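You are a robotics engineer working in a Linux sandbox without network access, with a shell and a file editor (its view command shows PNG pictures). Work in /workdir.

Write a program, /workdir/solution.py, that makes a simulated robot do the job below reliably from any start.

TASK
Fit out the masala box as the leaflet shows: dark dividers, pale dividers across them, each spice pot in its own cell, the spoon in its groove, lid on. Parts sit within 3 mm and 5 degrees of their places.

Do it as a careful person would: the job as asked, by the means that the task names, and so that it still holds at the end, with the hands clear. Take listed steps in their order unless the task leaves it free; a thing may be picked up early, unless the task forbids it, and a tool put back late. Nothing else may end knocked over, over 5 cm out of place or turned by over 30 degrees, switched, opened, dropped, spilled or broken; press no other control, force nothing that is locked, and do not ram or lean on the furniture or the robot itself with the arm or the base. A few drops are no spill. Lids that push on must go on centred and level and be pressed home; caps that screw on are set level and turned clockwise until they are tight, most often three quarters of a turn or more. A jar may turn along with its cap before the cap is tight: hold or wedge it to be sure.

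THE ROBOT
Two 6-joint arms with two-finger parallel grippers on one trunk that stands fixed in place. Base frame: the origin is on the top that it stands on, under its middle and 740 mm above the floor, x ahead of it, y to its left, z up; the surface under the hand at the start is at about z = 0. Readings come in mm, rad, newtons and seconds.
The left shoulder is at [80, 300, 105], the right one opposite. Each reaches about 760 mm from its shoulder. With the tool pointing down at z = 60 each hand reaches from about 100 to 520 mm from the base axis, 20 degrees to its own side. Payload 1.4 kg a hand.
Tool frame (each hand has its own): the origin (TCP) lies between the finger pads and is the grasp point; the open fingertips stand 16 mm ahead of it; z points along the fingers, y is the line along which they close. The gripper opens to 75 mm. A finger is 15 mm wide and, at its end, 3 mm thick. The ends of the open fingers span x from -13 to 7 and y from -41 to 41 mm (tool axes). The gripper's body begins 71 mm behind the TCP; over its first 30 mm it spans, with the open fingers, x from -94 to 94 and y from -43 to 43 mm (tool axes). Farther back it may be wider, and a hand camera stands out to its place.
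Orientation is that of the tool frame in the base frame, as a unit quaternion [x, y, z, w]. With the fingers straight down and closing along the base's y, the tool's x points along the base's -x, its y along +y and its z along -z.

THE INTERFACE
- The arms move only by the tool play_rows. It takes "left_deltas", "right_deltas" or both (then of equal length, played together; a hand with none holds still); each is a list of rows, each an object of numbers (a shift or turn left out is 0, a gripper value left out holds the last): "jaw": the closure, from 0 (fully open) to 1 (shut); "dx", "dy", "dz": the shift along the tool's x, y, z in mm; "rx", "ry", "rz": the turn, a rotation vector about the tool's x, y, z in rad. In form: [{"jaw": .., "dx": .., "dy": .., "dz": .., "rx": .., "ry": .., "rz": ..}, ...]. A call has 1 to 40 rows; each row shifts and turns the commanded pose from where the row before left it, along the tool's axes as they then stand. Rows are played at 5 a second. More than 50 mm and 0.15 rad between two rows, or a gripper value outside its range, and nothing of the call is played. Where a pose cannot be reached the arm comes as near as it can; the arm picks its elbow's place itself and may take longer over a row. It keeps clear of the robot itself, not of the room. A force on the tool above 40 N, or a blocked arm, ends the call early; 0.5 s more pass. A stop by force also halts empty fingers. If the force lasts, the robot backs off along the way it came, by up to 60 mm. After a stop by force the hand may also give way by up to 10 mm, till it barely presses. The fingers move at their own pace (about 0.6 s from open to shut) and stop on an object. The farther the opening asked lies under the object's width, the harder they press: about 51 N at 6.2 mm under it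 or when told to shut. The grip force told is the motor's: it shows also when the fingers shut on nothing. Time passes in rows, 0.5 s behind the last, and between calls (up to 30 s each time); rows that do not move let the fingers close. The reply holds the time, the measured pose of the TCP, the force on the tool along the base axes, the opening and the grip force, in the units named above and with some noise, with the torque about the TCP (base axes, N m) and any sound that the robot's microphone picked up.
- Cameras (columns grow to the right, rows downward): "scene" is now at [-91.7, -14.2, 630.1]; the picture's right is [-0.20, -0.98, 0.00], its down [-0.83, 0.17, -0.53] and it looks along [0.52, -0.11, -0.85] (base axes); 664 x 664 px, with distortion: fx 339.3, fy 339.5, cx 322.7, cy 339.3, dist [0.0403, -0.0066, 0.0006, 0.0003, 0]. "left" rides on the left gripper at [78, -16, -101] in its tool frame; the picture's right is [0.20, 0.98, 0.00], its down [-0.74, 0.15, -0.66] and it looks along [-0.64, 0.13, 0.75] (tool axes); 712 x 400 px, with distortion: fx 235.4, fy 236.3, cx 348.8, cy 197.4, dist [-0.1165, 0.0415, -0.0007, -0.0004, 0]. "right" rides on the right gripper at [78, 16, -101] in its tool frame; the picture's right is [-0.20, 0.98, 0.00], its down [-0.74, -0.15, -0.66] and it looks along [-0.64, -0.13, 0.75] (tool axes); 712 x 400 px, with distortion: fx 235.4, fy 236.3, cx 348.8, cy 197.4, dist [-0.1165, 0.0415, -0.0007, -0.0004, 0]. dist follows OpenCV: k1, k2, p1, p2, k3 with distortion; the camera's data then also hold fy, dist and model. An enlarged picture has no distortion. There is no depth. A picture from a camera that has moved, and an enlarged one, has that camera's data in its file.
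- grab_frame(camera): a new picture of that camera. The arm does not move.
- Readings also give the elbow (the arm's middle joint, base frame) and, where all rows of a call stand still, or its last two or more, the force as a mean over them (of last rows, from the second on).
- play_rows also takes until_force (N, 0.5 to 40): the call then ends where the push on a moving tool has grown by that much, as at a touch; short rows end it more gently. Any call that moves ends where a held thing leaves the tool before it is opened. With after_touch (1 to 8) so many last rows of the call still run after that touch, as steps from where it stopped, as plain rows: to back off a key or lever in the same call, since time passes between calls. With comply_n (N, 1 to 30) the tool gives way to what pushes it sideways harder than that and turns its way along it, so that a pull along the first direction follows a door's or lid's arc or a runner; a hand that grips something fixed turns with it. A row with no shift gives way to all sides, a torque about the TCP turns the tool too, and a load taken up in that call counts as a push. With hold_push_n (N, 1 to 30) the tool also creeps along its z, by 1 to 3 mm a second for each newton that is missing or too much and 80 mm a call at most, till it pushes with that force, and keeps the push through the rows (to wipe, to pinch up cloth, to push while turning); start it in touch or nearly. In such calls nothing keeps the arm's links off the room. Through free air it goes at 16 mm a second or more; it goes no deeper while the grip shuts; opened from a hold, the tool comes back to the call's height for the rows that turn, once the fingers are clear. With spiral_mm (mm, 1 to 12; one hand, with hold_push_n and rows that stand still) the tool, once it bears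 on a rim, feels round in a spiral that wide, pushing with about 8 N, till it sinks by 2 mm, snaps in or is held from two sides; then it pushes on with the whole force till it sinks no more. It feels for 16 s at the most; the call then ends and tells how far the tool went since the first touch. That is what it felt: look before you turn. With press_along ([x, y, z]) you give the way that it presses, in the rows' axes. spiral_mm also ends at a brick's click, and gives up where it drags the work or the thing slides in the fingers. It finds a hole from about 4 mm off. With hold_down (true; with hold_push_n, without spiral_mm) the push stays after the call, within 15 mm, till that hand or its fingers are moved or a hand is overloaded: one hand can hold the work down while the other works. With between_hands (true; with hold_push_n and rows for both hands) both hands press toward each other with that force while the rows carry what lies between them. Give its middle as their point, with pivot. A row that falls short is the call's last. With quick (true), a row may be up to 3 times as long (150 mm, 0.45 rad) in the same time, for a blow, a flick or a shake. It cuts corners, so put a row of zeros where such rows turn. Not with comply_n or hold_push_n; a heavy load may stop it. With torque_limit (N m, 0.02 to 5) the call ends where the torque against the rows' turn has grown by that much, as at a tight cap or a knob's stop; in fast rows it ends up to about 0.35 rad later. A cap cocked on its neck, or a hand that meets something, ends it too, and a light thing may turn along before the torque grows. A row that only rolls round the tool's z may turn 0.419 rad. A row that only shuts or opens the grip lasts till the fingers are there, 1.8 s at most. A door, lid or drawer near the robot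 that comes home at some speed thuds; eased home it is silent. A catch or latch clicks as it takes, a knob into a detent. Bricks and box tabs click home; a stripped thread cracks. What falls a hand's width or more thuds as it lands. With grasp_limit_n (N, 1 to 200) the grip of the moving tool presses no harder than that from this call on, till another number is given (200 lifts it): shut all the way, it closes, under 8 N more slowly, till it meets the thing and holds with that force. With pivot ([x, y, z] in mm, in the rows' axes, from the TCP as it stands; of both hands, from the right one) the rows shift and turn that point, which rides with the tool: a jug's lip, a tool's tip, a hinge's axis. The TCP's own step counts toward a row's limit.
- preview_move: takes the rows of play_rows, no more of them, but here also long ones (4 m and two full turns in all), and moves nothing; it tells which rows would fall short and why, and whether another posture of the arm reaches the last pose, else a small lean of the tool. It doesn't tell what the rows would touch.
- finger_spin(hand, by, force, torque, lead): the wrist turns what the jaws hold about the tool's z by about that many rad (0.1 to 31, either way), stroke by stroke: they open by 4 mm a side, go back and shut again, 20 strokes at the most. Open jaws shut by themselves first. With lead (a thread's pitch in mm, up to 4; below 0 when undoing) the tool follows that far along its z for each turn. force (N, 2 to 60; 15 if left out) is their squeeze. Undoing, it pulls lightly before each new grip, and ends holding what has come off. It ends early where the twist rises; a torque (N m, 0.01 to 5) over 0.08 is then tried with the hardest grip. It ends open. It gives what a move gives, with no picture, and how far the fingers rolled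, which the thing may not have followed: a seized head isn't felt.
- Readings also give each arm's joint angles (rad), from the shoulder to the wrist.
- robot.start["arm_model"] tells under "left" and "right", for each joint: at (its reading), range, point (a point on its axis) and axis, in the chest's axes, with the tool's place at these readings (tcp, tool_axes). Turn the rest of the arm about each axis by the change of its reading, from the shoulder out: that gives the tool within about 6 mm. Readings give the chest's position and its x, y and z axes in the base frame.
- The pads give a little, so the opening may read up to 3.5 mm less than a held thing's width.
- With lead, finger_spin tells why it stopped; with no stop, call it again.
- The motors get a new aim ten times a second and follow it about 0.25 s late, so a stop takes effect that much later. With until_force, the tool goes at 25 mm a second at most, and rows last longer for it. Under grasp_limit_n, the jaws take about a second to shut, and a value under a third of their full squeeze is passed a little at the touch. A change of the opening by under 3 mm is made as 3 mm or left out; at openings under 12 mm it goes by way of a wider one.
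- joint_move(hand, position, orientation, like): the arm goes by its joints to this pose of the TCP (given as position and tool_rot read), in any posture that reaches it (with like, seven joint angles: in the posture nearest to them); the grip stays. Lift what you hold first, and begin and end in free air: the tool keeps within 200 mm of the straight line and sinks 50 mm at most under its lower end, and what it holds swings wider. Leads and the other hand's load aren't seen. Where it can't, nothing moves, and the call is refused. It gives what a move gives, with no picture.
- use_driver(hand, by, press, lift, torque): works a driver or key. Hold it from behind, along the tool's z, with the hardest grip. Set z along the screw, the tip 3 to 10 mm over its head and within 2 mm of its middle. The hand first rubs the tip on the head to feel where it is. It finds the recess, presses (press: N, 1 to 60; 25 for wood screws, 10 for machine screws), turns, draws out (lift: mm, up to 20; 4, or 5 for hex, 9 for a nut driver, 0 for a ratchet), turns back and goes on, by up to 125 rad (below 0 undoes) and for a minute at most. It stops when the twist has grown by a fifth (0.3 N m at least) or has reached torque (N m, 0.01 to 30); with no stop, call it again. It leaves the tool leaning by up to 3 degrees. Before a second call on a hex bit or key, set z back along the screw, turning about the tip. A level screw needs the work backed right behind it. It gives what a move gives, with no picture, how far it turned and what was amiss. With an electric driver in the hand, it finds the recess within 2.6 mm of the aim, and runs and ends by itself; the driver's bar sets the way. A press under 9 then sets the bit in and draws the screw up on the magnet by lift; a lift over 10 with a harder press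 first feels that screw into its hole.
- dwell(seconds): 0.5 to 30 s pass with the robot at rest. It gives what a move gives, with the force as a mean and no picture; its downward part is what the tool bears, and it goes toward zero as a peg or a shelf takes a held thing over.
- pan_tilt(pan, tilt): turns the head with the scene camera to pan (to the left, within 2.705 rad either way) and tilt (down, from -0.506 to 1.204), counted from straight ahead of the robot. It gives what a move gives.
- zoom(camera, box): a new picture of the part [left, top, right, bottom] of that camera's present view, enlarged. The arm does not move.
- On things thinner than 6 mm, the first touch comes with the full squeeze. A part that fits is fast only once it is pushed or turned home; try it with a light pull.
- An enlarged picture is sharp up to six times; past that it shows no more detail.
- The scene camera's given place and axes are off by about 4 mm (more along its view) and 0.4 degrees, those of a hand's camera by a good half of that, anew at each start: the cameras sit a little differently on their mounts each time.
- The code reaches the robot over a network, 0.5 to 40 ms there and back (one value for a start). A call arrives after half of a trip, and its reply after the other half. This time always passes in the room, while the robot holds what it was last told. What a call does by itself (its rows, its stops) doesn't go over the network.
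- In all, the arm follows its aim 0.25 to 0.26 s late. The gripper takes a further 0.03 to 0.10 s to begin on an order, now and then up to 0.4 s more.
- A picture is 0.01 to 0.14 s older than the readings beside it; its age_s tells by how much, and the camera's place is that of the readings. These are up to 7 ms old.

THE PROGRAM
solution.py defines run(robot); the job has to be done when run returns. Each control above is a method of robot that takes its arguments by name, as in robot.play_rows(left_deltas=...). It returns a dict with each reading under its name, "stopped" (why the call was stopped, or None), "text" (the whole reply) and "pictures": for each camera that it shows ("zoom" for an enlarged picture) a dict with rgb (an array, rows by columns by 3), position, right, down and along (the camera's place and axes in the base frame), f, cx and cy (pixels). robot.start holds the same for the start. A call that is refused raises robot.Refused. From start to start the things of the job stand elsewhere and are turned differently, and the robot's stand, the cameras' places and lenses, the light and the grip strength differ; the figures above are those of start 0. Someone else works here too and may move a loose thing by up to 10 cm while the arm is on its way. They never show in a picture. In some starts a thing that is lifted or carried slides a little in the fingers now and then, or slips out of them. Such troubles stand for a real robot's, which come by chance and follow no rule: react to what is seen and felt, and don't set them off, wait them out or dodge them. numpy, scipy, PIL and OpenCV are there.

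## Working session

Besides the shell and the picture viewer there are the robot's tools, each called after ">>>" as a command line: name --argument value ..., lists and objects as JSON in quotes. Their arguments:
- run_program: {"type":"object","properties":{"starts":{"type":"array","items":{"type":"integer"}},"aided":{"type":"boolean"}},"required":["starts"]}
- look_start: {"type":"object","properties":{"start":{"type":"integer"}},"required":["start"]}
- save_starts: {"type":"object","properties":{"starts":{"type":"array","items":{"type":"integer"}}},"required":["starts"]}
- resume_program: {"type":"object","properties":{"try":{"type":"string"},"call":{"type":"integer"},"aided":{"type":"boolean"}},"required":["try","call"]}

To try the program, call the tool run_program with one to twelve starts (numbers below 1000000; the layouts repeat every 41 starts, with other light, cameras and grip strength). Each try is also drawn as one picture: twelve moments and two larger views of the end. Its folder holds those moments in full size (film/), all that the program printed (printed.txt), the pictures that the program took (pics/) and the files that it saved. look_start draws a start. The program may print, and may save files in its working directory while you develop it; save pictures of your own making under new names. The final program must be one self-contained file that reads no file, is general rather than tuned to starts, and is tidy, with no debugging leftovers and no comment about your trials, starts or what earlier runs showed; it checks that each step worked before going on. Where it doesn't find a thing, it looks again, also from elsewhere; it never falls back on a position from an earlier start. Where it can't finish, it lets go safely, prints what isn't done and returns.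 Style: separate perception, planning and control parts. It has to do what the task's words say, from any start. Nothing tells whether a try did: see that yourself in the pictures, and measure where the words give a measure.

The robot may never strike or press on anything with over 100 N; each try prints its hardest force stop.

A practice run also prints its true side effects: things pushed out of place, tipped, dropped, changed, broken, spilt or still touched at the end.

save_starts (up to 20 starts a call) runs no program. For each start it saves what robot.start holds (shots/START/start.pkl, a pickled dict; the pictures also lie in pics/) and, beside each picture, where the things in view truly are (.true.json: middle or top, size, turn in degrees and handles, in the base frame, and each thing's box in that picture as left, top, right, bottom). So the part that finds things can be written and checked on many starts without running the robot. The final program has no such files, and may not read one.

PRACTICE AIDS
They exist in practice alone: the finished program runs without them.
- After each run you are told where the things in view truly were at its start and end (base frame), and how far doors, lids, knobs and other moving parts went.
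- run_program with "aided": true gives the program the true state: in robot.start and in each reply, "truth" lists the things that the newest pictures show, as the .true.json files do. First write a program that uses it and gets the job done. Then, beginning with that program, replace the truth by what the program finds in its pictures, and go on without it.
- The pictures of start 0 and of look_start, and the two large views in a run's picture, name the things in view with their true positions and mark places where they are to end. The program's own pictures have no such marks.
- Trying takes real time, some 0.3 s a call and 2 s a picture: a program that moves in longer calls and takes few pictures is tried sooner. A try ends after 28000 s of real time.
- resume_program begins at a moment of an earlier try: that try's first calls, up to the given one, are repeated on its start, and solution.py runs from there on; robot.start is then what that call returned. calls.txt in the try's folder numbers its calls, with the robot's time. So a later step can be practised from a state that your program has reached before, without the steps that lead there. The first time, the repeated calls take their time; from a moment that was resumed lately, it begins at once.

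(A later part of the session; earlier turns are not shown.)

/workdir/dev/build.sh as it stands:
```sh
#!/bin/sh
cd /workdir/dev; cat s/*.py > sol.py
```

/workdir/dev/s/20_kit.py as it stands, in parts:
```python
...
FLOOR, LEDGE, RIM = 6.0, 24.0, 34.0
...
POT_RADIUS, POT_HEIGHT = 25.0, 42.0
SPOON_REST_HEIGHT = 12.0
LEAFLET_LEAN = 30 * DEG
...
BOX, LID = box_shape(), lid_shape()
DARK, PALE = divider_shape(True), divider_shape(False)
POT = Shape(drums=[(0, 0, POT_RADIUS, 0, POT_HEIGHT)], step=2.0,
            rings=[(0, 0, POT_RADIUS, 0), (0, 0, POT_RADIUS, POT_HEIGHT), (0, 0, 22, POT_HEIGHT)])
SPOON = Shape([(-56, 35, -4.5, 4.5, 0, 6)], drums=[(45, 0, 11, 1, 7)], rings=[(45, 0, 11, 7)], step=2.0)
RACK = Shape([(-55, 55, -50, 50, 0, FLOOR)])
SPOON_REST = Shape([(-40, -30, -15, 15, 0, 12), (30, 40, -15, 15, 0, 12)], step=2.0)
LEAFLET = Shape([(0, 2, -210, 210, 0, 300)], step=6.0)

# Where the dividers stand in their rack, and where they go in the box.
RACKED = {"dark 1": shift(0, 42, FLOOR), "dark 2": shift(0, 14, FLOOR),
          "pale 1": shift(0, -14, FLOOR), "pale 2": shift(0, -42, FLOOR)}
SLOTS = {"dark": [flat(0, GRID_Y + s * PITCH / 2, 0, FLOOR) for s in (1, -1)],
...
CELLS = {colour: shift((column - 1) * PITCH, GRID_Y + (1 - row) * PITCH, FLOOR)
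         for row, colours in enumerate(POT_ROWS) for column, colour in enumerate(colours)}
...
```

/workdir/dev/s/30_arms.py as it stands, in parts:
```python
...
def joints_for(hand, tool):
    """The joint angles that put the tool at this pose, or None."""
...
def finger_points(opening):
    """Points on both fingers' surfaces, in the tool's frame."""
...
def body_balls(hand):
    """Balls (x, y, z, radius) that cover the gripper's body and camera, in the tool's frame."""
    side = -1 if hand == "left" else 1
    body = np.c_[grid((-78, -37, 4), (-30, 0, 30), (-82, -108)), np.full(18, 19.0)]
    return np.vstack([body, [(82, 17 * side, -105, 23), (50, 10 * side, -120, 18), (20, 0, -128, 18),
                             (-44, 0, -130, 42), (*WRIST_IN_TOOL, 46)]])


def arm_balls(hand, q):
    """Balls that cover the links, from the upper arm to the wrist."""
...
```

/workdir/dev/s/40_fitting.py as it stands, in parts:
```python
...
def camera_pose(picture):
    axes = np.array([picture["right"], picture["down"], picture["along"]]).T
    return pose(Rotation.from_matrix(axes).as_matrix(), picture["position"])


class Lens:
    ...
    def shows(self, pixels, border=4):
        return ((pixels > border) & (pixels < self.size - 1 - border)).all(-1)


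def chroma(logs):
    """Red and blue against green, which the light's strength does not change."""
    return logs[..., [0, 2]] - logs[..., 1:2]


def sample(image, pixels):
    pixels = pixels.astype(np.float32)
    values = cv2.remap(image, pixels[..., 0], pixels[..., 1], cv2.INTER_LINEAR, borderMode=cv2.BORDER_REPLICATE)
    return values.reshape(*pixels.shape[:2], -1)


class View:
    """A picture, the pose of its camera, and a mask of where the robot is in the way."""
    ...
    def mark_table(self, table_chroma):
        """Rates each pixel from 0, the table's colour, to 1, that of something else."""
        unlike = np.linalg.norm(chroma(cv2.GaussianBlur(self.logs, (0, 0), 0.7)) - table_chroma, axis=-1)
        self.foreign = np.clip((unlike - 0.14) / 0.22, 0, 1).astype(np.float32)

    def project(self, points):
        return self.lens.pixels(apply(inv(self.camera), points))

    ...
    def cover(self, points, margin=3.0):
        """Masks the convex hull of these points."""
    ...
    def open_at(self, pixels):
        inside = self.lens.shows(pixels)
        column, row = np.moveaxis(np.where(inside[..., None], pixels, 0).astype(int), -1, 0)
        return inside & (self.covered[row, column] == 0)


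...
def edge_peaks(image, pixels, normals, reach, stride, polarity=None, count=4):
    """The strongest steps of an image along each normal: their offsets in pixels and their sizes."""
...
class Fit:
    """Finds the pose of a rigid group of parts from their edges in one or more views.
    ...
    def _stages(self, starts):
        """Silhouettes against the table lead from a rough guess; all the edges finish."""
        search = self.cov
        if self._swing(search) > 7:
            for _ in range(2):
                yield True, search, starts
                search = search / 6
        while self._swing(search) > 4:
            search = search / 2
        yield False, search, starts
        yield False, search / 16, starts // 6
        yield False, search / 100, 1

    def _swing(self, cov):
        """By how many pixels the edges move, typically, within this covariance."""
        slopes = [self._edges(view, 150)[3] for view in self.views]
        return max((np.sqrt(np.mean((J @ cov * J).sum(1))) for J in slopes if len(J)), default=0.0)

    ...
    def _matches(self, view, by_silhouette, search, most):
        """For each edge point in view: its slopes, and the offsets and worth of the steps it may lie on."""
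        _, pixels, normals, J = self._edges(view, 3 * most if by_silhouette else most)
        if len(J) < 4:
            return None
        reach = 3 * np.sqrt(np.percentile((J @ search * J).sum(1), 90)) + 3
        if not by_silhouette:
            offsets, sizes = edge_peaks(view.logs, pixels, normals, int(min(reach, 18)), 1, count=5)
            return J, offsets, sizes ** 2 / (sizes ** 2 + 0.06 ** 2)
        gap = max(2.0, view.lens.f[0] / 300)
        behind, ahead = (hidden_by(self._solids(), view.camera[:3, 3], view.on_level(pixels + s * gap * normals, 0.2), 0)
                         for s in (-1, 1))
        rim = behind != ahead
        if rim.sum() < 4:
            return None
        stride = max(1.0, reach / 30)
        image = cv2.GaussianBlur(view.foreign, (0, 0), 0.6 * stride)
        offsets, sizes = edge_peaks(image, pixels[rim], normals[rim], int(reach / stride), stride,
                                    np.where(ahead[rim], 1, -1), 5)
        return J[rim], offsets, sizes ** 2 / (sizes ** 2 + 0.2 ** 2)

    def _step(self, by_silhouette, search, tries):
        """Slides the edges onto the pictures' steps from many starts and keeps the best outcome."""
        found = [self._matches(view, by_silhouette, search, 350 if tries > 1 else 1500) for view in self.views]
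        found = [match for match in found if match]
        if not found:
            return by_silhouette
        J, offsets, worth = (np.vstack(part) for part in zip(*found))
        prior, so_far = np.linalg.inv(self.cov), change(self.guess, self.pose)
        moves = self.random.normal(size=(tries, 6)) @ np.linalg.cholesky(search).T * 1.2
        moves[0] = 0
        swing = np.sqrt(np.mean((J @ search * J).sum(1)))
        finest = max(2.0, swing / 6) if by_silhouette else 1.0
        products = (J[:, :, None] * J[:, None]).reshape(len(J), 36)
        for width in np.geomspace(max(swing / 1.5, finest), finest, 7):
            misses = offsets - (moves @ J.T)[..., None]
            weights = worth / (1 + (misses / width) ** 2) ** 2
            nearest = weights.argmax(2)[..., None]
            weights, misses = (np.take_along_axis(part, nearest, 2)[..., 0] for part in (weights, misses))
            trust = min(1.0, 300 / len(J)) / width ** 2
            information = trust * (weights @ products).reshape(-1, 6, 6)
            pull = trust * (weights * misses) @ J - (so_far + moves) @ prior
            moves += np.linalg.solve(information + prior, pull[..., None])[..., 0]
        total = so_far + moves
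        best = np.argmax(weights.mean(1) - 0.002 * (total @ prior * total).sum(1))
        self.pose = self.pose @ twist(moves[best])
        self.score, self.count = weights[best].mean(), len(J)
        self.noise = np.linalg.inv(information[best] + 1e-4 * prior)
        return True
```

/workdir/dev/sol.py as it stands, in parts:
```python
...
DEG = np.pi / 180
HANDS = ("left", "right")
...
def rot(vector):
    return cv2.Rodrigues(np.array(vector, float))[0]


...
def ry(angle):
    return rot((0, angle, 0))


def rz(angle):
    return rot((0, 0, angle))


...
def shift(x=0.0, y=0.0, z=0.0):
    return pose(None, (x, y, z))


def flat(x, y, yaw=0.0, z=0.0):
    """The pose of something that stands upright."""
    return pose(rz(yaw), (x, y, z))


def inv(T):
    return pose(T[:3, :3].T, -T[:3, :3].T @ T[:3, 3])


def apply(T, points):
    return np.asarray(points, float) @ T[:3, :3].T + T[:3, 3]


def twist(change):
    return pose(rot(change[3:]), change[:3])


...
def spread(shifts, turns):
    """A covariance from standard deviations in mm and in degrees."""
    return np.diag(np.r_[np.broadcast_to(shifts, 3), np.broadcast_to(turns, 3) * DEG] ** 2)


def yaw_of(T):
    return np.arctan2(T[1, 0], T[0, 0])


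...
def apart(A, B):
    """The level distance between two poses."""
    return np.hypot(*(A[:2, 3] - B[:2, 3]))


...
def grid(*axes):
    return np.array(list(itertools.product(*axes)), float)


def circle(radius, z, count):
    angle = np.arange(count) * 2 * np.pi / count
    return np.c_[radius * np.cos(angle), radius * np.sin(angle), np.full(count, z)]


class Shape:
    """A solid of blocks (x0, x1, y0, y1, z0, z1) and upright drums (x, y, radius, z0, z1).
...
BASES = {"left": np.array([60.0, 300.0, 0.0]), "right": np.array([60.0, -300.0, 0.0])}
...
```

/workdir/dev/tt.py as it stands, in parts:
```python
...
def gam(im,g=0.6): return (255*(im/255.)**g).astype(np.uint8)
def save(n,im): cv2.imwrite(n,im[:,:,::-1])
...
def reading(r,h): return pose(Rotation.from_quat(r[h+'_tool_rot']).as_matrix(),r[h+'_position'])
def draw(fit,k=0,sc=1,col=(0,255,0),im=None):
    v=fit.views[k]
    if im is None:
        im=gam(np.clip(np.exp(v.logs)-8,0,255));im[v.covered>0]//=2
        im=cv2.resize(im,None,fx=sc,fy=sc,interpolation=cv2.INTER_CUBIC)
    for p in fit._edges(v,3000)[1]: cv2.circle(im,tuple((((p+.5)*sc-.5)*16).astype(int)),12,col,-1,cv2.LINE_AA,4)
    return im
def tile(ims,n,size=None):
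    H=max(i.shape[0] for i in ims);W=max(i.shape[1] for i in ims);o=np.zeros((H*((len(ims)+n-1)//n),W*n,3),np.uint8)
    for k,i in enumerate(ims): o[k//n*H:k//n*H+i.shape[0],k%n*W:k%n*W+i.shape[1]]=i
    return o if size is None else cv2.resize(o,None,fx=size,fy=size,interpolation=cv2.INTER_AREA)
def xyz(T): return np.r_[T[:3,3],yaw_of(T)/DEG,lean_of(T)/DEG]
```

```bash
cd /workdir/dev; python3 - <<'E'
import re
p='s/40_fitting.py';s=open(p).read()
s=s.replace('''        while self._swing(search) > 4:
            search = search / 2
        yield False, search, starts
        yield False, search / 16, starts // 6
        yield False, search / 100, 1
''','''        while self._swing(search) > 5:
            yield False, search, starts
            search = search / 4
        yield False, search, starts
        yield False, search / 16, starts // 6
        yield False, search / 100, 1
''')
s=s.replace('''        if not by_silhouette:
            offsets, sizes = edge_peaks(view.logs, pixels, normals, int(min(reach, 18)), 1, count=5)
''','''        if not by_silhouette:
            stride = max(1.0, reach / 20)
            image = view.logs if stride < 1.3 else cv2.GaussianBlur(view.logs, (0, 0), 0.5 * stride)
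            offsets, sizes = edge_peaks(image, pixels, normals, int(reach / stride), stride, count=5)
''')
s=s.replace("finest = max(2.0, swing / 6) if by_silhouette else 1.0","finest = max(2.0 if by_silhouette else 1.0, swing / 6)")
open(p,'w').write(s)
E
cat > s/35_world.py <<'E'

# ======================================================================================
# What is known about the table
# ======================================================================================

class Thing:
    """A part with its pose. place is counted from its base: another thing, an arm, or None for the table."""

    def __init__(self, name, kind, shape, base=None, place=None):
        self.name, self.kind, self.shape = name, kind, shape
        self.base, self.place = base, place
        self.doubt = 1.0

    @property
    def known(self):
        return self.place is not None and (not isinstance(self.base, Thing) or self.base.known)

    @property
    def pose(self):
        return self.place if self.base is None else self.base.pose @ self.place

    def put(self, base, place, doubt=1.0):
        self.base, self.place, self.doubt = base, place, doubt


class World:
    def __init__(self):
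        self.box, self.lid = Thing("box", "box", BOX), Thing("lid", "lid", LID)
        self.rack, self.leaflet = Thing("divider rack", "rack", RACK), Thing("leaflet", "leaflet", LEAFLET)
        self.rest = Thing("spoon rest", "rest", SPOON_REST)
        self.spoon = Thing("spoon", "spoon", SPOON, self.rest, shift(z=SPOON_REST_HEIGHT))
        self.dividers = [Thing(f"{kind} divider", kind, DARK if kind == "dark" else PALE, self.rack, place)
                         for kind, place in RACKED]
        self.pots = {colour: Thing(f"{colour} pot", "pot", POT) for colour in CELLS}
        self.things = [self.leaflet, self.box, self.lid, self.rack, self.rest, self.spoon,
                       *self.dividers, *self.pots.values()]
        self.table = np.vstack([circle(70, 0, 8)[:, :2] + (x, base[1]) for base in BASES.values() for x in (-180, 60)])

    def on(self, base):
        return [thing for thing in self.things if thing.base is base and thing.place is not None]

    def group(self, thing):
        """The shapes of a thing and of what it carries, with their poses in its frame."""
        return [(thing.shape, np.eye(4))] + [(part.shape, part.place) for part in self.on(thing)]

    def around(self, thing=None):
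        """The shapes and poses of all that is known, but for this thing and what it carries."""
        return [(other.shape, other.pose) for other in self.things
                if other.known and (thing is None or thing not in (other, other.base))]

    def widen_table(self, points):
        self.table = cv2.convexHull(np.vstack([self.table, points]).astype(np.float32))[:, 0]

    def inside_table(self, points):
        """How far each point lies inside the table's edge, seen from above."""
        sides = np.roll(self.table, -1, 0) - self.table
        inward = sides[:, ::-1] * (-1, 1) / np.linalg.norm(sides, axis=1)[:, None]
        return (points[:, :2] @ inward.T - (self.table * inward).sum(1)).min(1)

E
python3 - <<'E'
p='/workdir/dev/s/20_kit.py';s=open(p).read()
s=s.replace('''RACKED = {"dark 1": shift(0, 42, FLOOR), "dark 2": shift(0, 14, FLOOR),
          "pale 1": shift(0, -14, FLOOR), "pale 2": shift(0, -42, FLOOR)}''','''RACKED = [(kind, shift(0, y, FLOOR)) for kind, y in (("dark", 42), ("dark", 14), ("pale", -14), ("pale", -42))]''')
s=s.replace('''LEAFLET = Shape([(0, 2, -210, 210, 0, 300)], step=6.0)''','''LEAFLET = Shape([(0, 1, -210, 210, 0, 300)], step=6.0)''')
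open(p,'w').write(s)
E
cat > s/45_search.py <<'E'

# ======================================================================================
# Perception: finding the parts from afar, by their colours on a top-down map
# ======================================================================================

# Red and blue against green, and brightness against the table's, all as logarithms.
POT_COLOURS = {"yellow": (0.29, -1.39, 0.22), "red": (1.07, -0.14, -0.79), "green": (-0.22, -0.71, 0.08),
               "black": (0.09, -0.06, -0.78), "white": (0.02, -0.05, 0.49), "brown": (0.33, -0.35, -0.48),
               "orange": (0.69, -0.72, -0.21), "pink": (0.63, 0.19, -0.2), "beige": (0.12, -0.3, 0.29)}
MATERIALS = {"wood": ((0.36, -0.29, -0.7), (0.17, 0.17, 0.6)), "pale": ((0.15, -0.34, 0.1), (0.17, 0.17, 0.35)),
             "dark": ((0.1, -0.12, -1.2), (0.25, 0.25, 0.45)), "paper": ((0.02, -0.07, 0.35), (0.09, 0.09, 0.4))}


def table_colour(view):
    """The commonest chroma in front of the robot, and the brightness that goes with it."""
    pixels = view.project(grid(np.arange(0, 600, 8), np.arange(-500, 500, 8), [0]))
    logs = sample(view.logs, pixels[None, view.open_at(pixels)])[0]
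    tints = chroma(logs)
    counts, reds, blues = np.histogram2d(*tints.T, bins=50, range=((-1, 1), (-1, 1)))
    red, blue = np.unravel_index(cv2.blur(counts, (3, 3)).argmax(), counts.shape)
    alike = np.hypot(*(tints - (reds[red] + 0.02, blues[blue] + 0.02)).T) < 0.1
    return np.median(tints[alike], 0), np.median(logs[alike, 1])


def frame_of(x, y, width):
    """The four strips that lie round a rectangle of these half sizes."""
    return [(-x - width, x + width, s * y, s * (y + width)) for s in (-1, 1)] + \
           [(s * x, s * (x + width), -y, y) for s in (-1, 1)]


def pattern_of(thing, world):
    """How a thing looks from above: the height to look at, and strips that show or lack a material."""
    if thing.kind == "box":
        return 20, [("wood", 1.0, frame_of(76, 92, 16)), ("foreign", 0.7, [(-70, 70, -85, 85)]),
                    ("wood", -0.7, frame_of(110, 126, 12))]
    if thing.kind == "lid":
        return 24, [("wood", 1.0, frame_of(86, 102, 12)), ("wood", -0.3, frame_of(112, 128, 10)),
                    ("wood", -1.0, [(-62, 62, 22, 78), (-62, 62, -78, -22)])]
    if thing.kind == "leaflet":
        return 0, [("paper", 1.0, [(3, 110, -195, 195)]), ("paper", -1.0, [(-30, -6, -210, 210)]),
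                   ("paper", -0.5, [(-20, 70, 235, 265), (-20, 70, -265, -235)])]
    if thing.kind == "rack":
        strips = [(part.kind, 0.3, [(-85, 85, part.place[1, 3] - 5, part.place[1, 3] + 5)]) for part in world.on(thing)]
        return 20, strips + [("foreign", 0.5, [(-50, 50, -45, 45)]), ("foreign", -0.5, frame_of(100, 62, 10))]
    if thing.kind == "rest":
        return 12, [("pale", 1.0, [(-52, 52, -4, 4)]), ("foreign", 0.3, [(-38, 38, -11, 11)]),
                    ("foreign", -1.0, frame_of(64, 24, 10))]
    raise ValueError(thing.kind)


class TopView:
    """A view laid out as a map at one height."""

    CELL, LOW, HIGH = 3.0, np.array([-200.0, -850.0]), np.array([950.0, 900.0])

    def __init__(self, view, z, brightness):
        x, y = np.meshgrid(*(np.arange(a, b, self.CELL) for a, b in zip(self.LOW, self.HIGH)))
        self.points = np.stack([x, y, np.full_like(x, z)], -1)
        pixels = view.project(self.points)
        logs = sample(view.logs, pixels)
        self.open = view.open_at(pixels)
        self.colour = np.dstack([chroma(logs), logs[..., 1] - brightness])
        self.foreign = sample(view.foreign, pixels)[..., 0]

    def material(self, name):
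        if name == "foreign":
            share = self.foreign
        else:
            middle, width = MATERIALS[name]
            share = np.exp(-0.5 * (((self.colour - middle) / width) ** 2).sum(-1))
        return np.where(self.open, share, 0.3).astype(np.float32)

    def table_points(self):
        """The outline of the largest patch of the table's colour."""
        bare = cv2.morphologyEx((self.open & (self.foreign < 0.1)).astype(np.uint8), cv2.MORPH_OPEN, np.ones((5, 5)))
        _, labels, stats, _ = cv2.connectedComponentsWithStats(bare)
        large = 1 + np.flatnonzero(stats[1:, cv2.CC_STAT_AREA] * self.CELL ** 2 > 100 ** 2)
        return self.points[np.isin(labels, large)][:, :2]

    def _peaks(self, scores, count, gap):
        scores = scores.copy()
        for _ in range(count):
            row, column = np.unravel_index(scores.argmax(), scores.shape)
            yield scores[row, column], row, column
            cv2.circle(scores, (int(column), int(row)), int(gap / self.CELL), -9, -1)

    def places(self, pattern, allowed, count=3):
        """The poses at which a pattern fits best."""
        reach = int(1.42 * max(np.abs(strips).max() for _, _, strips in pattern) / self.CELL) + 1
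        offsets = np.stack(np.meshgrid(*[np.arange(-reach, reach + 1) * self.CELL] * 2), -1)
        maps = {name: self.material(name) for name, _, _ in pattern}
        yaws, scores = np.arange(0, 360, 6) * DEG, []
        for yaw in yaws:
            x, y = np.moveaxis(offsets @ rz(yaw)[:2, :2], -1, 0)
            kernels = dict.fromkeys(maps, 0.0)
            for name, weight, strips in pattern:
                inside = np.any([((x - a) * (x - b) <= 0) & ((y - c) * (y - d) <= 0) for a, b, c, d in strips], 0)
                kernels[name] = kernels[name] + weight * inside / inside.sum()
            scores.append(sum(cv2.filter2D(maps[name], -1, kernels[name].astype(np.float32)) for name in maps))
        best, which = np.where(allowed, np.max(scores, 0), -9).astype(np.float32), np.argmax(scores, 0)
        return [flat(*self.points[row, column, :2], yaws[which[row, column]])
                for _, row, column in self._peaks(best, count, 30)]

    def discs(self, allowed, count):
        """The places that look most like a pot's top: an even disc that differs from what lies round it."""
        offsets = np.arange(-12, 13) * self.CELL
        radius = np.hypot(*np.meshgrid(offsets, offsets))
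        disc, ring = (((a <= radius) & (radius <= b)).astype(np.float32) for a, b in ((0, 17), (28, 35)))
        disc, ring = disc / disc.sum(), ring / ring.sum()
        colour = (self.colour * (1, 1, 0.6)).astype(np.float32)
        inner = cv2.filter2D(colour, -1, disc)
        uneven = np.sqrt(np.maximum(cv2.filter2D(colour ** 2, -1, disc) - inner ** 2, 0).sum(-1))
        foreign = self.material("foreign")
        scores = cv2.filter2D(foreign, -1, disc) - cv2.filter2D(foreign, -1, ring) - 1.5 * uneven
        peaks = self._peaks(np.where(allowed & self.open, scores, -9).astype(np.float32), count, 36)
        return [flat(*self.points[row, column, :2]) for score, row, column in peaks if score > 0.05]


def top_colour(view, pot, brightness):
    """The colour of a pot's top at this pose, or None where too little of it shows."""
    pixels = view.project(apply(pot, np.vstack([circle(r, POT_HEIGHT, r * 2) for r in (5, 11, 17)])))
    shown = view.open_at(pixels)
    if shown.mean() < 0.3:
        return None
    logs = np.median(sample(view.logs, pixels[None, shown])[0], 0)
    return np.r_[chroma(logs), logs[1] - brightness]


def colour_gap(colour, name):
    return np.linalg.norm((colour - POT_COLOURS[name]) * (1, 0.8, 0.5))

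E
./build.sh
cat > u3.py <<'E'
from tt import *
S=[int(a) for a in sys.argv[1:]] or [0,2,4,12,15,17,25,28,29,35,37,39]
def ball_cover(v,b):
    eye=v.camera[:3,3];d=b[:3]-eye;u=np.cross(d,(0,0,1));u/=np.linalg.norm(u);w=np.cross(d,u)/np.linalg.norm(d)
    v.cover(b[:3]+circle(b[3],0,12)@np.array([u,w,u]),1)
ims=[]
for s in S:
    st,V=logs(f'../runs/009_start{s}')
    full=[v for v in V if v['tag']=='full'][0];tr=full['truth'];tr=tr['things'] if isinstance(tr,dict) else tr
    def mk(p,tc=None):
        v=View(p,camera_pose(p),tc)
        for h in HANDS:
            R=reading(full['read'],h);b=body_balls(h)
            for x in np.vstack([arm_balls(h,joints_for(h,R)),np.c_[apply(R,b[:,:3]),b[:,3]],[(*BASES[h][:2],z,50) for z in(30,100)]]): ball_cover(v,x)
        return v
    v=mk(full['p']);tc,br=table_colour(v);v.mark_table(tc);W=World();t0=time.time()
    top=TopView(v,0,br);W.widen_table(top.table_points());ok=W.inside_table(top.points.reshape(-1,3)).reshape(top.open.shape)>0
    Z=[mk(x['p'],tc) for x in V if x['tag'] in('mos','leaf')]
    def zoom(X,r):
        P=apply(X,grid((-r,r),(-r,r),(0,30)));return max(Z,key=lambda z:np.minimum(z.project(P),z.lens.size-z.project(P)).min())
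    im=gam(full['p']['rgb']);im[v.covered>0]//=2;out=f'{s}: '
    for th,name in((W.leaflet,None),(W.box,'wooden masala'),(W.lid,'glazed'),(W.rack,'dark div'),(W.rest,'little wooden')):
        z,pat=pattern_of(th,W);C=TopView(v,z,br).places(pat,ok,2);res=[]
        for X in C:
            r=[]
            for turn in {'box':(0,90,180,270),'lid':(0,90),'rest':(0,180),'rack':(0,180)}.get(th.kind,(0,)):
                G=X@flat(0,0,turn*DEG);zz=v if th.kind=='leaflet' else zoom(X,th.shape.bounds[1,1])
                if th.kind=='leaflet': G=G@pose(ry(LEAFLET_LEAN))
                f=Fit([zz],W.group(th),G,spread((7,7,4),(.4,.4,3.5)),W.around(th));r.append(f)
            res.append(sorted(r,key=lambda f:-f.score))
        b=max(res,key=lambda r:r[0].score)[0];th.place=b.pose;b.views=[v];draw(b,im=im)
        e=''
        if name:
            t=[t for t in tr if t['name'].startswith(name)][0];X=flat(*t['centre'][:2],t['yaw']*DEG)
            if th.kind=='rack': X=X@shift(0,-42)
            e=f"d{apart(X,b.pose):.0f} y{((yaw_of(b.pose)-yaw_of(X))/DEG+180)%360-180:.0f}"
        out+=f"{th.kind} {'/'.join(','.join('%d'%(100*f.score) for f in r[:2]) for r in res)} {e} | "
    print(out,round(time.time()-t0,1))
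    for sh,T in W.around(): v.cover(apply(T,sh.corners),0)
    out='    ';pots={t['name'].split()[0]:flat(*t['centre'][:2]) for t in tr if 'pot' in t['name']}
    for X in TopView(v,42,br).discs(ok,14):
        zz=zoom(X,30);f=Fit([zz],[(POT,np.eye(4))],X,spread((4,4,3),(.3,.3,.01)),W.around())
        n=min(pots,key=lambda n:apart(pots[n],f.pose));c=top_colour(zz,f.pose,br);m=min(POT_COLOURS,key=lambda n:colour_gap(c,n)) if c is not None else None
        good=apart(pots[n],f.pose)<14
        out+=f"{n if good else '??'}:{100*f.score:.0f}"+(f"({m})" if m!=n or not good else '')+(f" g{100*colour_gap(c,m):.0f} " if m else ' ');f.views=[v];draw(f,im=im,col=(0,255,0) if good else (255,0,0))
    print(out,len(pots));cv2.polylines(im,[v.project(np.c_[W.table,0*W.table[:,0]]).astype(np.int32)],True,(255,255,0));ims.append(im[60:520])
save('a.png',tile(ims,3))
E
python3 u3.py
```

```text
0: leaflet 94/94  | box 79,57/79,57 d4 y1 | lid 81,49/41,30 d4 y1 | rack 71,71/68,67 d3 y-180 | rest 58,34/37,30 d4 y0 |  9.5
    black:63 g10 beige:62 g2 brown:59 g9 orange:63 g7 pink:68 g3 white:66 g1 red:63 g4 yellow:63 g4 ??:0(None) ??:17(beige) g23 ??:24(brown) g40 ??:18(black) g13 ??:16(black) g17 ??:21(black) g17  8
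2: leaflet 96/96  | box 87,61/85,68 d6 y0 | lid 83,44/30,26 d5 y180 | rack 81,76/76,62 d5 y-0 | rest 62,30/30,26 d5 y-0 |  8.2
    beige:64 g11 green:68 g8 brown:70 g11 pink:60 g11 orange:71 g16 yellow:67 g8 ??:17(beige) g23 black:62 g6 ??:0(None) ??:32(pink) g25 ??:18(brown) g25 ??:0(None) ??:25(beige) g28 ??:19(black) g21  8
4: leaflet 95/93  | box 84,62/32,31 d7 y-1 | lid 81,50/81,51 d6 y179 | rack 75,74/61,55 d8 y0 | rest 64,56/31,30 d6 y-1 |  7.2
    black:74 g6 beige:61 g6 brown:64 g11 green:63 g13 white:62 g3 pink:65 g6 red:72 g5 orange:67 g6 ??:19(brown) g42 ??:17(black) g11 ??:18(black) g26 ??:0(None) ??:18(brown) g23 ??:16(black) g15  9
12: leaflet 84/79  | box 88,62/88,62 d7 y-0 | lid 78,43/45,27 d7 y-180 | rack 83,77/58,56 d8 y0 | rest 60,47/30,27 d8 y0 |  7.5
    beige:65 g7 pink:55 g7 brown:85(beige) g25 green:78 g16 orange:78 g17 black:80 g21 ??:58(red) g6 yellow:80(beige) g36 white:55 g9 ??:27(black) g28 ??:0(None) ??:0(None) ??:32(brown) g38 ??:33(black) g32  9
15: leaflet 92/53  | box 79,51/64,48 d8 y-0 | lid 81,41/44,24 d9 y180 | rack 67,65/64,51 d8 y-1 | rest 60,51/42,37 d6 y-0 |  7.6
    beige:49 g6 green:66 g3 brown:70 g1 black:77 g15 pink:53 g4 yellow:59 g3 ??:13(black) g27 ??:0(None) orange:64 g3 ??:0(None) ??:14(black) g11 ??:35(black) g32 ??:21(black) g6 ??:18(black) g20  9
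17: leaflet 95/74  | box 84,59/84,58 d5 y-0 | lid 86,48/42,33 d4 y-179 | rack 80,76/59,57 d4 y0 | rest 61,38/32,30 d4 y1 |  8.2
    beige:56 g3 black:74 g12 brown:74 g6 green:61 g5 pink:63 g5 white:60 g3 red:62 g4 orange:68 g1 ??:22(black) g18 yellow:59 g12 ??:17(black) g28 ??:11(beige) g26 ??:17(brown) g16 ??:13(brown) g17  9
25: leaflet 61/92  | box 80,55/51,46 d3 y0 | lid 88,42/24,20 d2 y180 | rack 77,73/59,57 d3 y0 | rest 64,56/49,31 d3 y-1 |  7.4
    beige:61 g2 green:69 g1 brown:66 g2 pink:56 g3 black:64 g3 red:55 g8 yellow:58 g2 orange:74 g13 ??:13(black) g27 ??:16(black) g10 ??:18(black) g18 ??:42(pink) g30 ??:16(brown) g15 ??:22(black) g6  9
28: leaflet 93/35  | box 83,62/42,36 d6 y-0 | lid 82,44/40,29 d6 y-0 | rack 73,73/58,57 d6 y-0 | rest 64,55/29,23 d5 y-0 |  7.9
    beige:63 g2 black:70 g1 green:62 g5 pink:58 g6 brown:71 g2 red:71 g2 white:67 g1 orange:68 g3 ??:25(black) g17 ??:12(beige) g24 ??:23(black) g18 ??:0(None) ??:20(black) g16 ??:18(black) g28  8
29: leaflet 43/96  | box 85,64/85,64 d6 y-0 | lid 84,46/52,39 d7 y0 | rack 81,76/60,59 d7 y0 | rest 64,51/31,30 d6 y-0 |  7.7
    brown:68 g9 green:69 g4 white:48 g6 yellow:68 g3 ??:0(None) ??:19(black) g27 ??:19(brown) g19 ??:20(black) g23 ??:0(None) ??:21(black) g13 ??:21(brown) g14 ??:0(None) ??:15(None) ??:21(white) g18  9
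35: leaflet 93/93  | box 85,64/33,33 d2 y-0 | lid 85,41/47,32 d2 y-180 | rack 82,78/65,59 d2 y0 | rest 58,54/59,33 d2 y-0 |  7.4
    black:77 g8 beige:69 g10 brown:72 g10 green:66 g9 pink:62 g8 white:57 g10 orange:63 g8 ??:24(beige) g28 yellow:66 g20 ??:17(beige) g20 ??:22(black) g21 ??:18(white) g13 ??:36(pink) g34 ??:15(beige) g18  9
37: leaflet 91/61  | box 77,63/76,55 d9 y0 | lid 86,48/45,31 d10 y180 | rack 82,81/68,65 d9 y-1 | rest 63,56/63,36 d9 y0 |  7.6
    beige:63 g9 black:75 g6 brown:63 g7 green:63 g8 white:61 g9 pink:56 g6 red:77 g9 yellow:57 g9 ??:25(beige) g29 ??:0(None) ??:32(pink) g30 ??:21(brown) g24 ??:16(brown) g18 ??:0(None)  9
39: leaflet 95/69  | box 85,59/85,59 d15 y0 | lid 78,51/45,28 d19 y-180 | rack 73,72/72,64 d12 y0 | rest 62,54/31,27 d15 y0 |  7.8
    black:66 g2 ??:61(beige) g3 ??:65(brown) g2 pink:60 g5 ??:63(green) g7 white:69 g5 ??:70(orange) g4 red:72 g3 ??:23(black) g19 ??:62(yellow) g16 ??:36(beige) g20 ??:0(None) ??:11(beige) g20 ??:16(beige) g18  9
```

```bash
cd /workdir/dev; cat > u4.py <<'E'
from tt import *
st,V=logs('../runs/007_start8');C8=pickle.load(open('C8.pkl','rb'));tc=np.array([-.28,-.06])
E0={'right':rot(np.array([0,1.3,-1.1])*DEG),'left':rot(np.array([1,3.5,3.3])*DEG)}
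def mk(i):
    v=V[i];h=v['cam']
    if h=='scene': return View(v['p'],C8,tc)
    R=reading(v['read'],h);T=R@pose(E0[h]);w=View(v['p'],T@inv(R)@camera_pose(v['p']),tc);F=finger_points(75)
    for s in(-1,1): w.cover(apply(T,F[F[:,1]*s>0]),8)
    w.cover(apply(T,grid((-94,20),(-50,50),(-58,-100))));return w
def tune(make,p,idx,X,steps=(1,.5,.25),fixed=()):
    views=[mk(i) for i in idx];poses=[]
    for v,i in zip(views,idx):
        b=None
        for k in range(6):
            G=X@twist(np.random.randn(6)*[5,5,4,.01,.01,.02]*(k>0))
            if V[i]['cam']!='scene': G=Fit([mk(i-1)],make(p),G,spread(7,1.2),starts=300).pose
            f=Fit([v],make(p),G,spread(1.5,.7))
            if b is None or f.score>b.score:b=f
        poses.append(b.pose)
    def ev(p):
        fs=[Fit([v],make(p),T,spread(.25,.15),starts=6) for v,T in zip(views,poses)];return sum(f.score for f in fs),fs
    best,fs=ev(p)
    for d in steps:
        for k in p:
            if k in fixed: continue
            for sg in(1,-1):
                while True:
                    q=dict(p);q[k]+=sg*d;s,g=ev(q)
                    if s<=best+.002: break
                    best,p,fs=s,q,g;poses[:]=[f.pose for f in fs]
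    print(p,[round(f.score,2) for f in fs]);return [draw(f)[:400] if f.views[0].lens.size[1]<500 else draw(f)[130:530] for f in fs]
def spoon(p):
    g=lambda k:p[k]
    return [(Shape([(-g('pl'),g('pl'),-g('pw'),g('pw'),0,g('pt'))]+[(s*g('b0'),s*g('b1'),-g('bw'),g('bw'),g('pt'),12) for s in(-1,1)],step=2),np.eye(4)),
     (Shape([(-56,g('x1'),-g('hw'),g('hw'),g('z0'),g('z1'))],drums=[(45,0,g('r2'),1,g('zb'))],rings=[(45,0,11,g('zb')),(45,0,g('ri'),g('zb'))],step=1.5),shift(z=12))]
ims=tune(spoon,dict(pl=40,pw=15,pt=2,b0=31,b1=38,bw=14,x1=34,hw=4.5,z0=1,z1=5,zb=7,ri=9.5,r2=9),[9,11,23,24],flat(247,-96,-124*DEG),fixed=('r2',))
def rack(p):
    g=lambda k:p[k];ys=[-50,-42-g('s'),-42+g('s'),-14-g('s'),-14+g('s'),14-g('s'),14+g('s'),42-g('s'),42+g('s'),50];ys[0],ys[-1]=-g('cw'),g('cw')
    return [(Shape([(-g('pl'),g('pl'),-g('pw'),g('pw'),0,g('pt'))]+[(s*g('b0'),s*g('b1'),a,b,g('pt'),g('ct')) for s in(-1,1) for a,b in zip(ys[::2],ys[1::2])]),np.eye(4))]+[(DARK if k=='dark' else PALE,T) for k,T in RACKED]
ims+=tune(rack,dict(pl=55,pw=50,pt=6,b0=39,b1=51,cw=50,ct=15,s=2.5),[15,17,25],flat(427.5,119,-2*DEG))
def pot(p):
    g=lambda k:p[k]
    return [(Shape(drums=[(0,0,g('rb'),0,g('zl')),(0,0,25,g('zl'),42)],rings=[(0,0,g('rb'),0),(0,0,g('ro'),42),(0,0,g('ri'),g('zi')),(0,0,g('rb'),g('l0')),(0,0,g('rb'),g('l1'))],step=1.5),np.eye(4))]
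ims+=tune(pot,dict(rb=24.5,zl=34,ro=25,ri=22,zi=41.5,l0=6,l1=30),[13,27],flat(269,126))
save('a.png',tile(ims,3,.95))
E
time python3 u4.py
```

```text
{'pl': 40, 'pw': 15, 'pt': 3.25, 'b0': 32.0, 'b1': 38, 'bw': 14.75, 'x1': 38.5, 'hw': 4.5, 'z0': 1, 'z1': 5, 'zb': 6.25, 'ri': 9.75, 'r2': 9} [np.float64(0.66), np.float64(0.63), np.float64(0.69), np.float64(0.7)]
{'pl': 55, 'pw': 50, 'pt': 6.5, 'b0': 39.25, 'b1': 51.5, 'cw': 50, 'ct': 14.5, 's': 1.5} [np.float64(0.73), np.float64(0.71), np.float64(0.79)]
{'rb': 24.5, 'zl': 35.0, 'ro': 25, 'ri': 22.5, 'zi': 41.5, 'l0': 7, 'l1': 30} [np.float64(0.55), np.float64(0.49)]
real	0m24.499s
user	0m31.995s
sys	0m0.238s
```

View /workdir/dev/a.png

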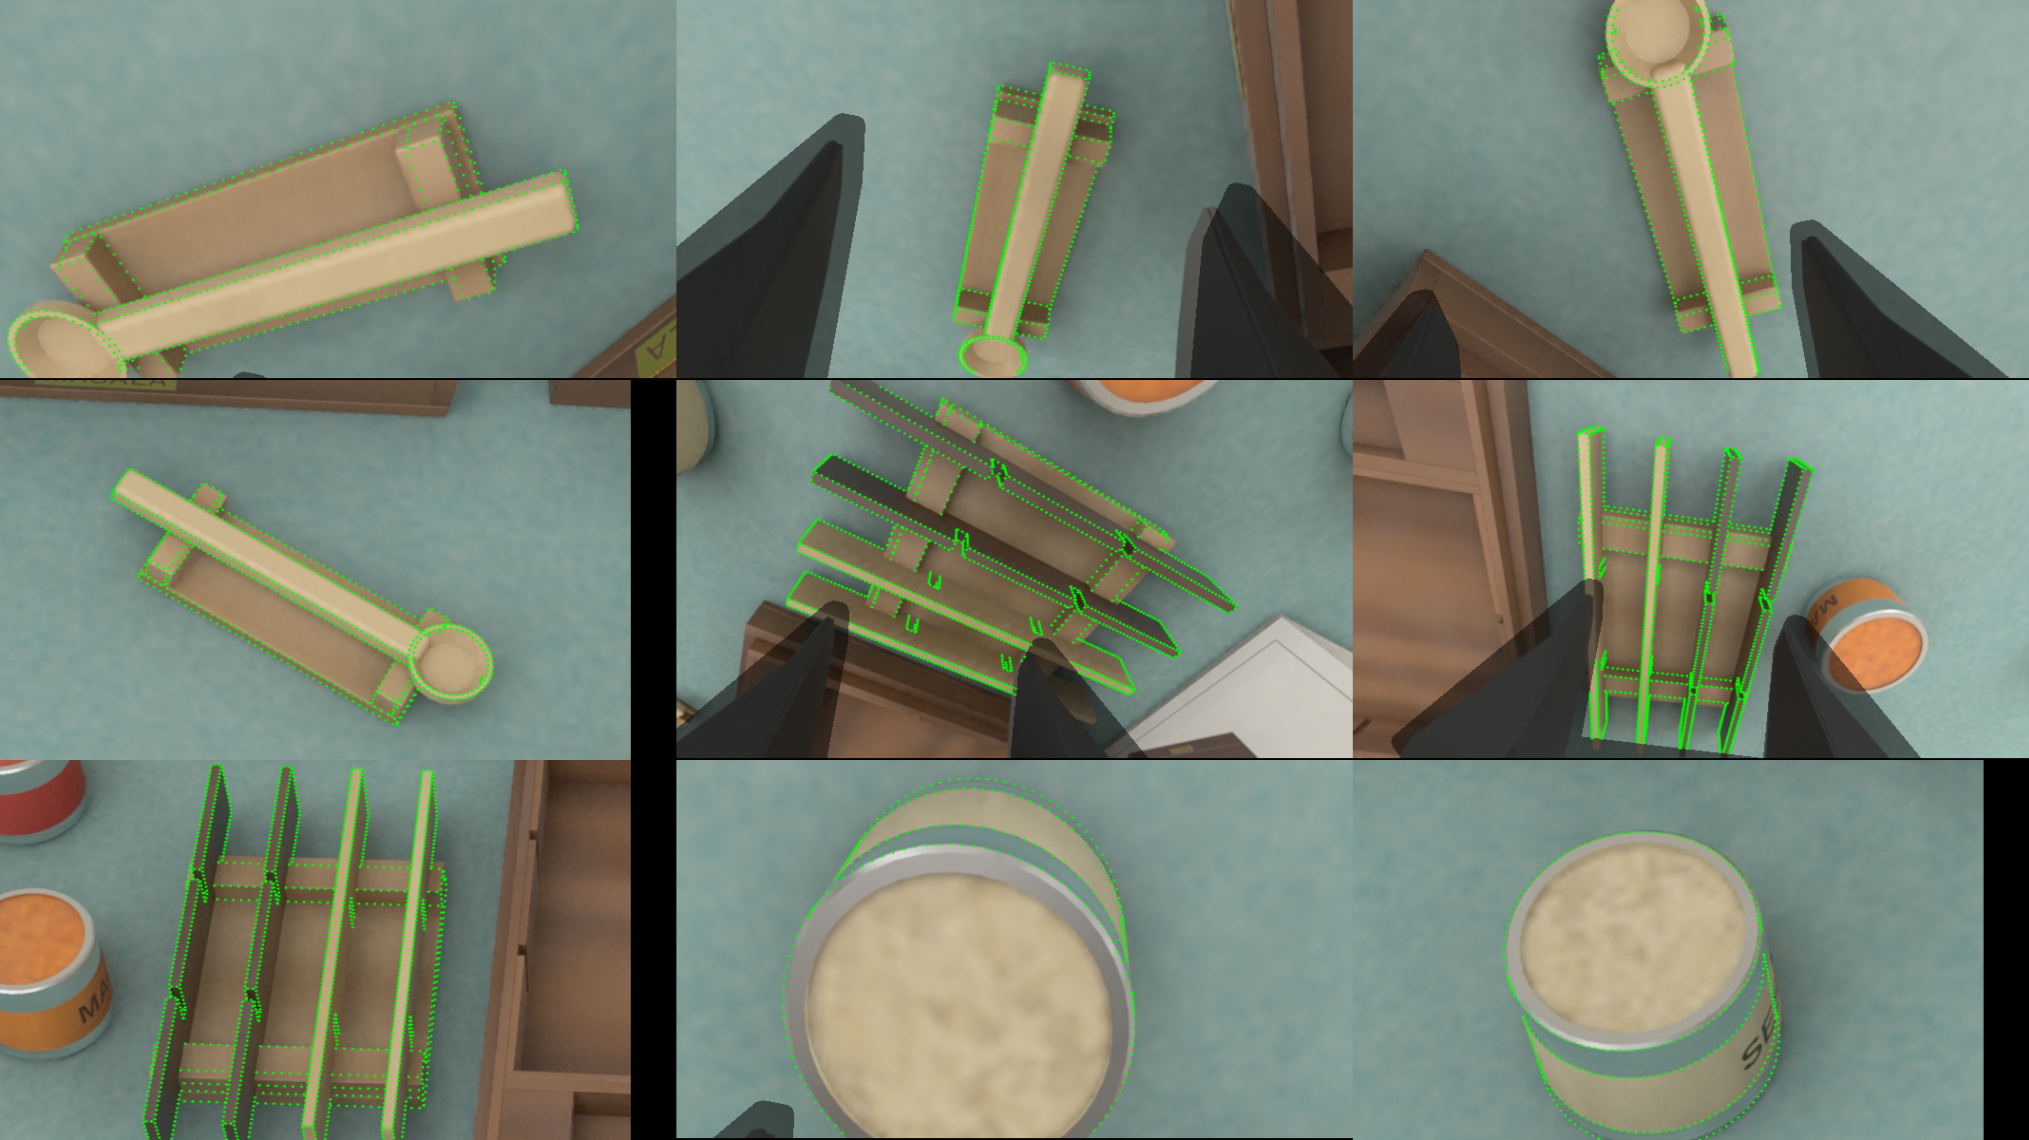

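```bash
cd /workdir/dev; cat > u5.py <<'E'
from tt import *
from scipy.optimize import least_squares
st,V=logs('../runs/007_start8');C8=pickle.load(open('C8.pkl','rb'));tc=np.array([-.28,-.06])
E0={'right':rot(np.array([0,1.3,-1.1])*DEG),'left':rot(np.array([1,3.5,3.3])*DEG)}
def mk(i):
    v=V[i];h=v['cam']
    if h=='scene': return View(v['p'],C8,tc)
    R=reading(v['read'],h);T=R@pose(E0[h]);return View(v['p'],T@inv(R)@camera_pose(v['p']),tc)
def pot(ro,zo,ri,zi,l0,l1): return Shape(drums=[(0,0,25,l0,l1)],rings=[(0,0,ro,zo),(0,0,ri,zi),(0,0,25,l0),(0,0,25,l1)],step=1.5)
items=[(mk(13),mk(12),flat(269,126)),(mk(27),None,flat(269,126)),(mk(17),mk(16),flat(417,217)),(mk(25),None,flat(417,217))]
p=np.array([24.6,41.5,21.8,42,7,30.]);P=[]
for v,w,X in items:
    if w: X=Fit([w],[(pot(*p),np.eye(4))],X,spread(8,(.7,.7,.01)),starts=400).pose
    P.append(Fit([v],[(pot(*p),np.eye(4))],X,spread(1.5,(.7,.7,.01)),starts=400).pose)
def pts(p): return np.vstack([circle(p[0],p[1],60),circle(p[2],p[3],60),circle(25,p[4],60),circle(25,p[5],60)])
for reach,sig in((9,5),(7,3),(5,1.5),(4,1),(4,1)):
    ob=[]
    for (v,_,_),X in zip(items,P):
        Q=pts(p);eye=apply(inv(X),v.camera[:3,3]);u=v.project(apply(X,Q));t=v.project(apply(X,Q@rz(.001).T))-u;n=t[:,::-1]*(1,-1)/np.linalg.norm(t,axis=1)[:,None]
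        ok=v.open_at(u)&((Q[:,2]>35)|(((eye-Q)[:,:2]*Q[:,:2]).sum(1)>0));o,s=edge_peaks(v.logs,u,n,reach,1)
        w=s**2/(s**2+.1**2)/(1+(o/(2*sig))**2);j=w.argmax(1);a=np.arange(len(j));ob.append((ok,n,u+n*o[a,j][:,None],w[a,j]**.5))
    def f(x):
        r=[(x[:6]-[24.6,41.5,21.8,42,7,30.])/[1,1,1,.3,2,2]]
        for k,((v,_,_),X,(ok,n,tg,w)) in enumerate(zip(items,P,ob)):
            d=x[6+6*k:12+6*k];e=((v.project(apply(X@twist(d),pts(x[:6])))-tg)*n).sum(1)/sig;r+=[(w*np.sign(e)*np.sqrt(np.log1p(e*e)))[ok],d/[5,5,5,.01,.01,.001]]
        return np.concatenate(r)
    r=least_squares(f,np.r_[p,np.zeros(24)],x_scale='jac');p=r.x[:6];P=[X@twist(r.x[6+6*k:12+6*k]) for k,X in enumerate(P)];print(p,r.cost)
fs=[Fit([v],[(pot(*p),np.eye(4))],X,spread(1.5,(.4,.4,.01))) for (v,_,_),X in zip(items,P)];print([(round(f.score,2),xyz(f.pose)) for f in fs])
save('a.png',tile([draw(fs[0]),draw(fs[1])[100:500]],2))
E
python3 u5.py
```

```text
[24.74 41.22 21.85 42.    7.18 30.31] 28.931368766401015
[24.99 40.85 21.9  42.04  7.1  30.21] 32.62279711043857
[25.14 40.91 21.96 42.04  7.21 30.07] 45.076377153957885
[25.2  40.96 22.   42.04  7.33 30.  ] 49.38688850372305
[25.22 40.98 22.01 42.04  7.38 29.99] 46.665032478033574
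[(np.float64(0.7), array([268.99, 117.25,  -2.24,   0.01,   0.93])), (np.float64(0.71), array([266.36, 126.03,   4.17,  -0.  ,   0.35])), (np.float64(0.3), array([428.73, 216.97, -15.36,   0.01,   1.6 ])), (np.float64(0.77), array([413.13, 216.33,   4.11,   0.  ,   0.2 ]))]
```

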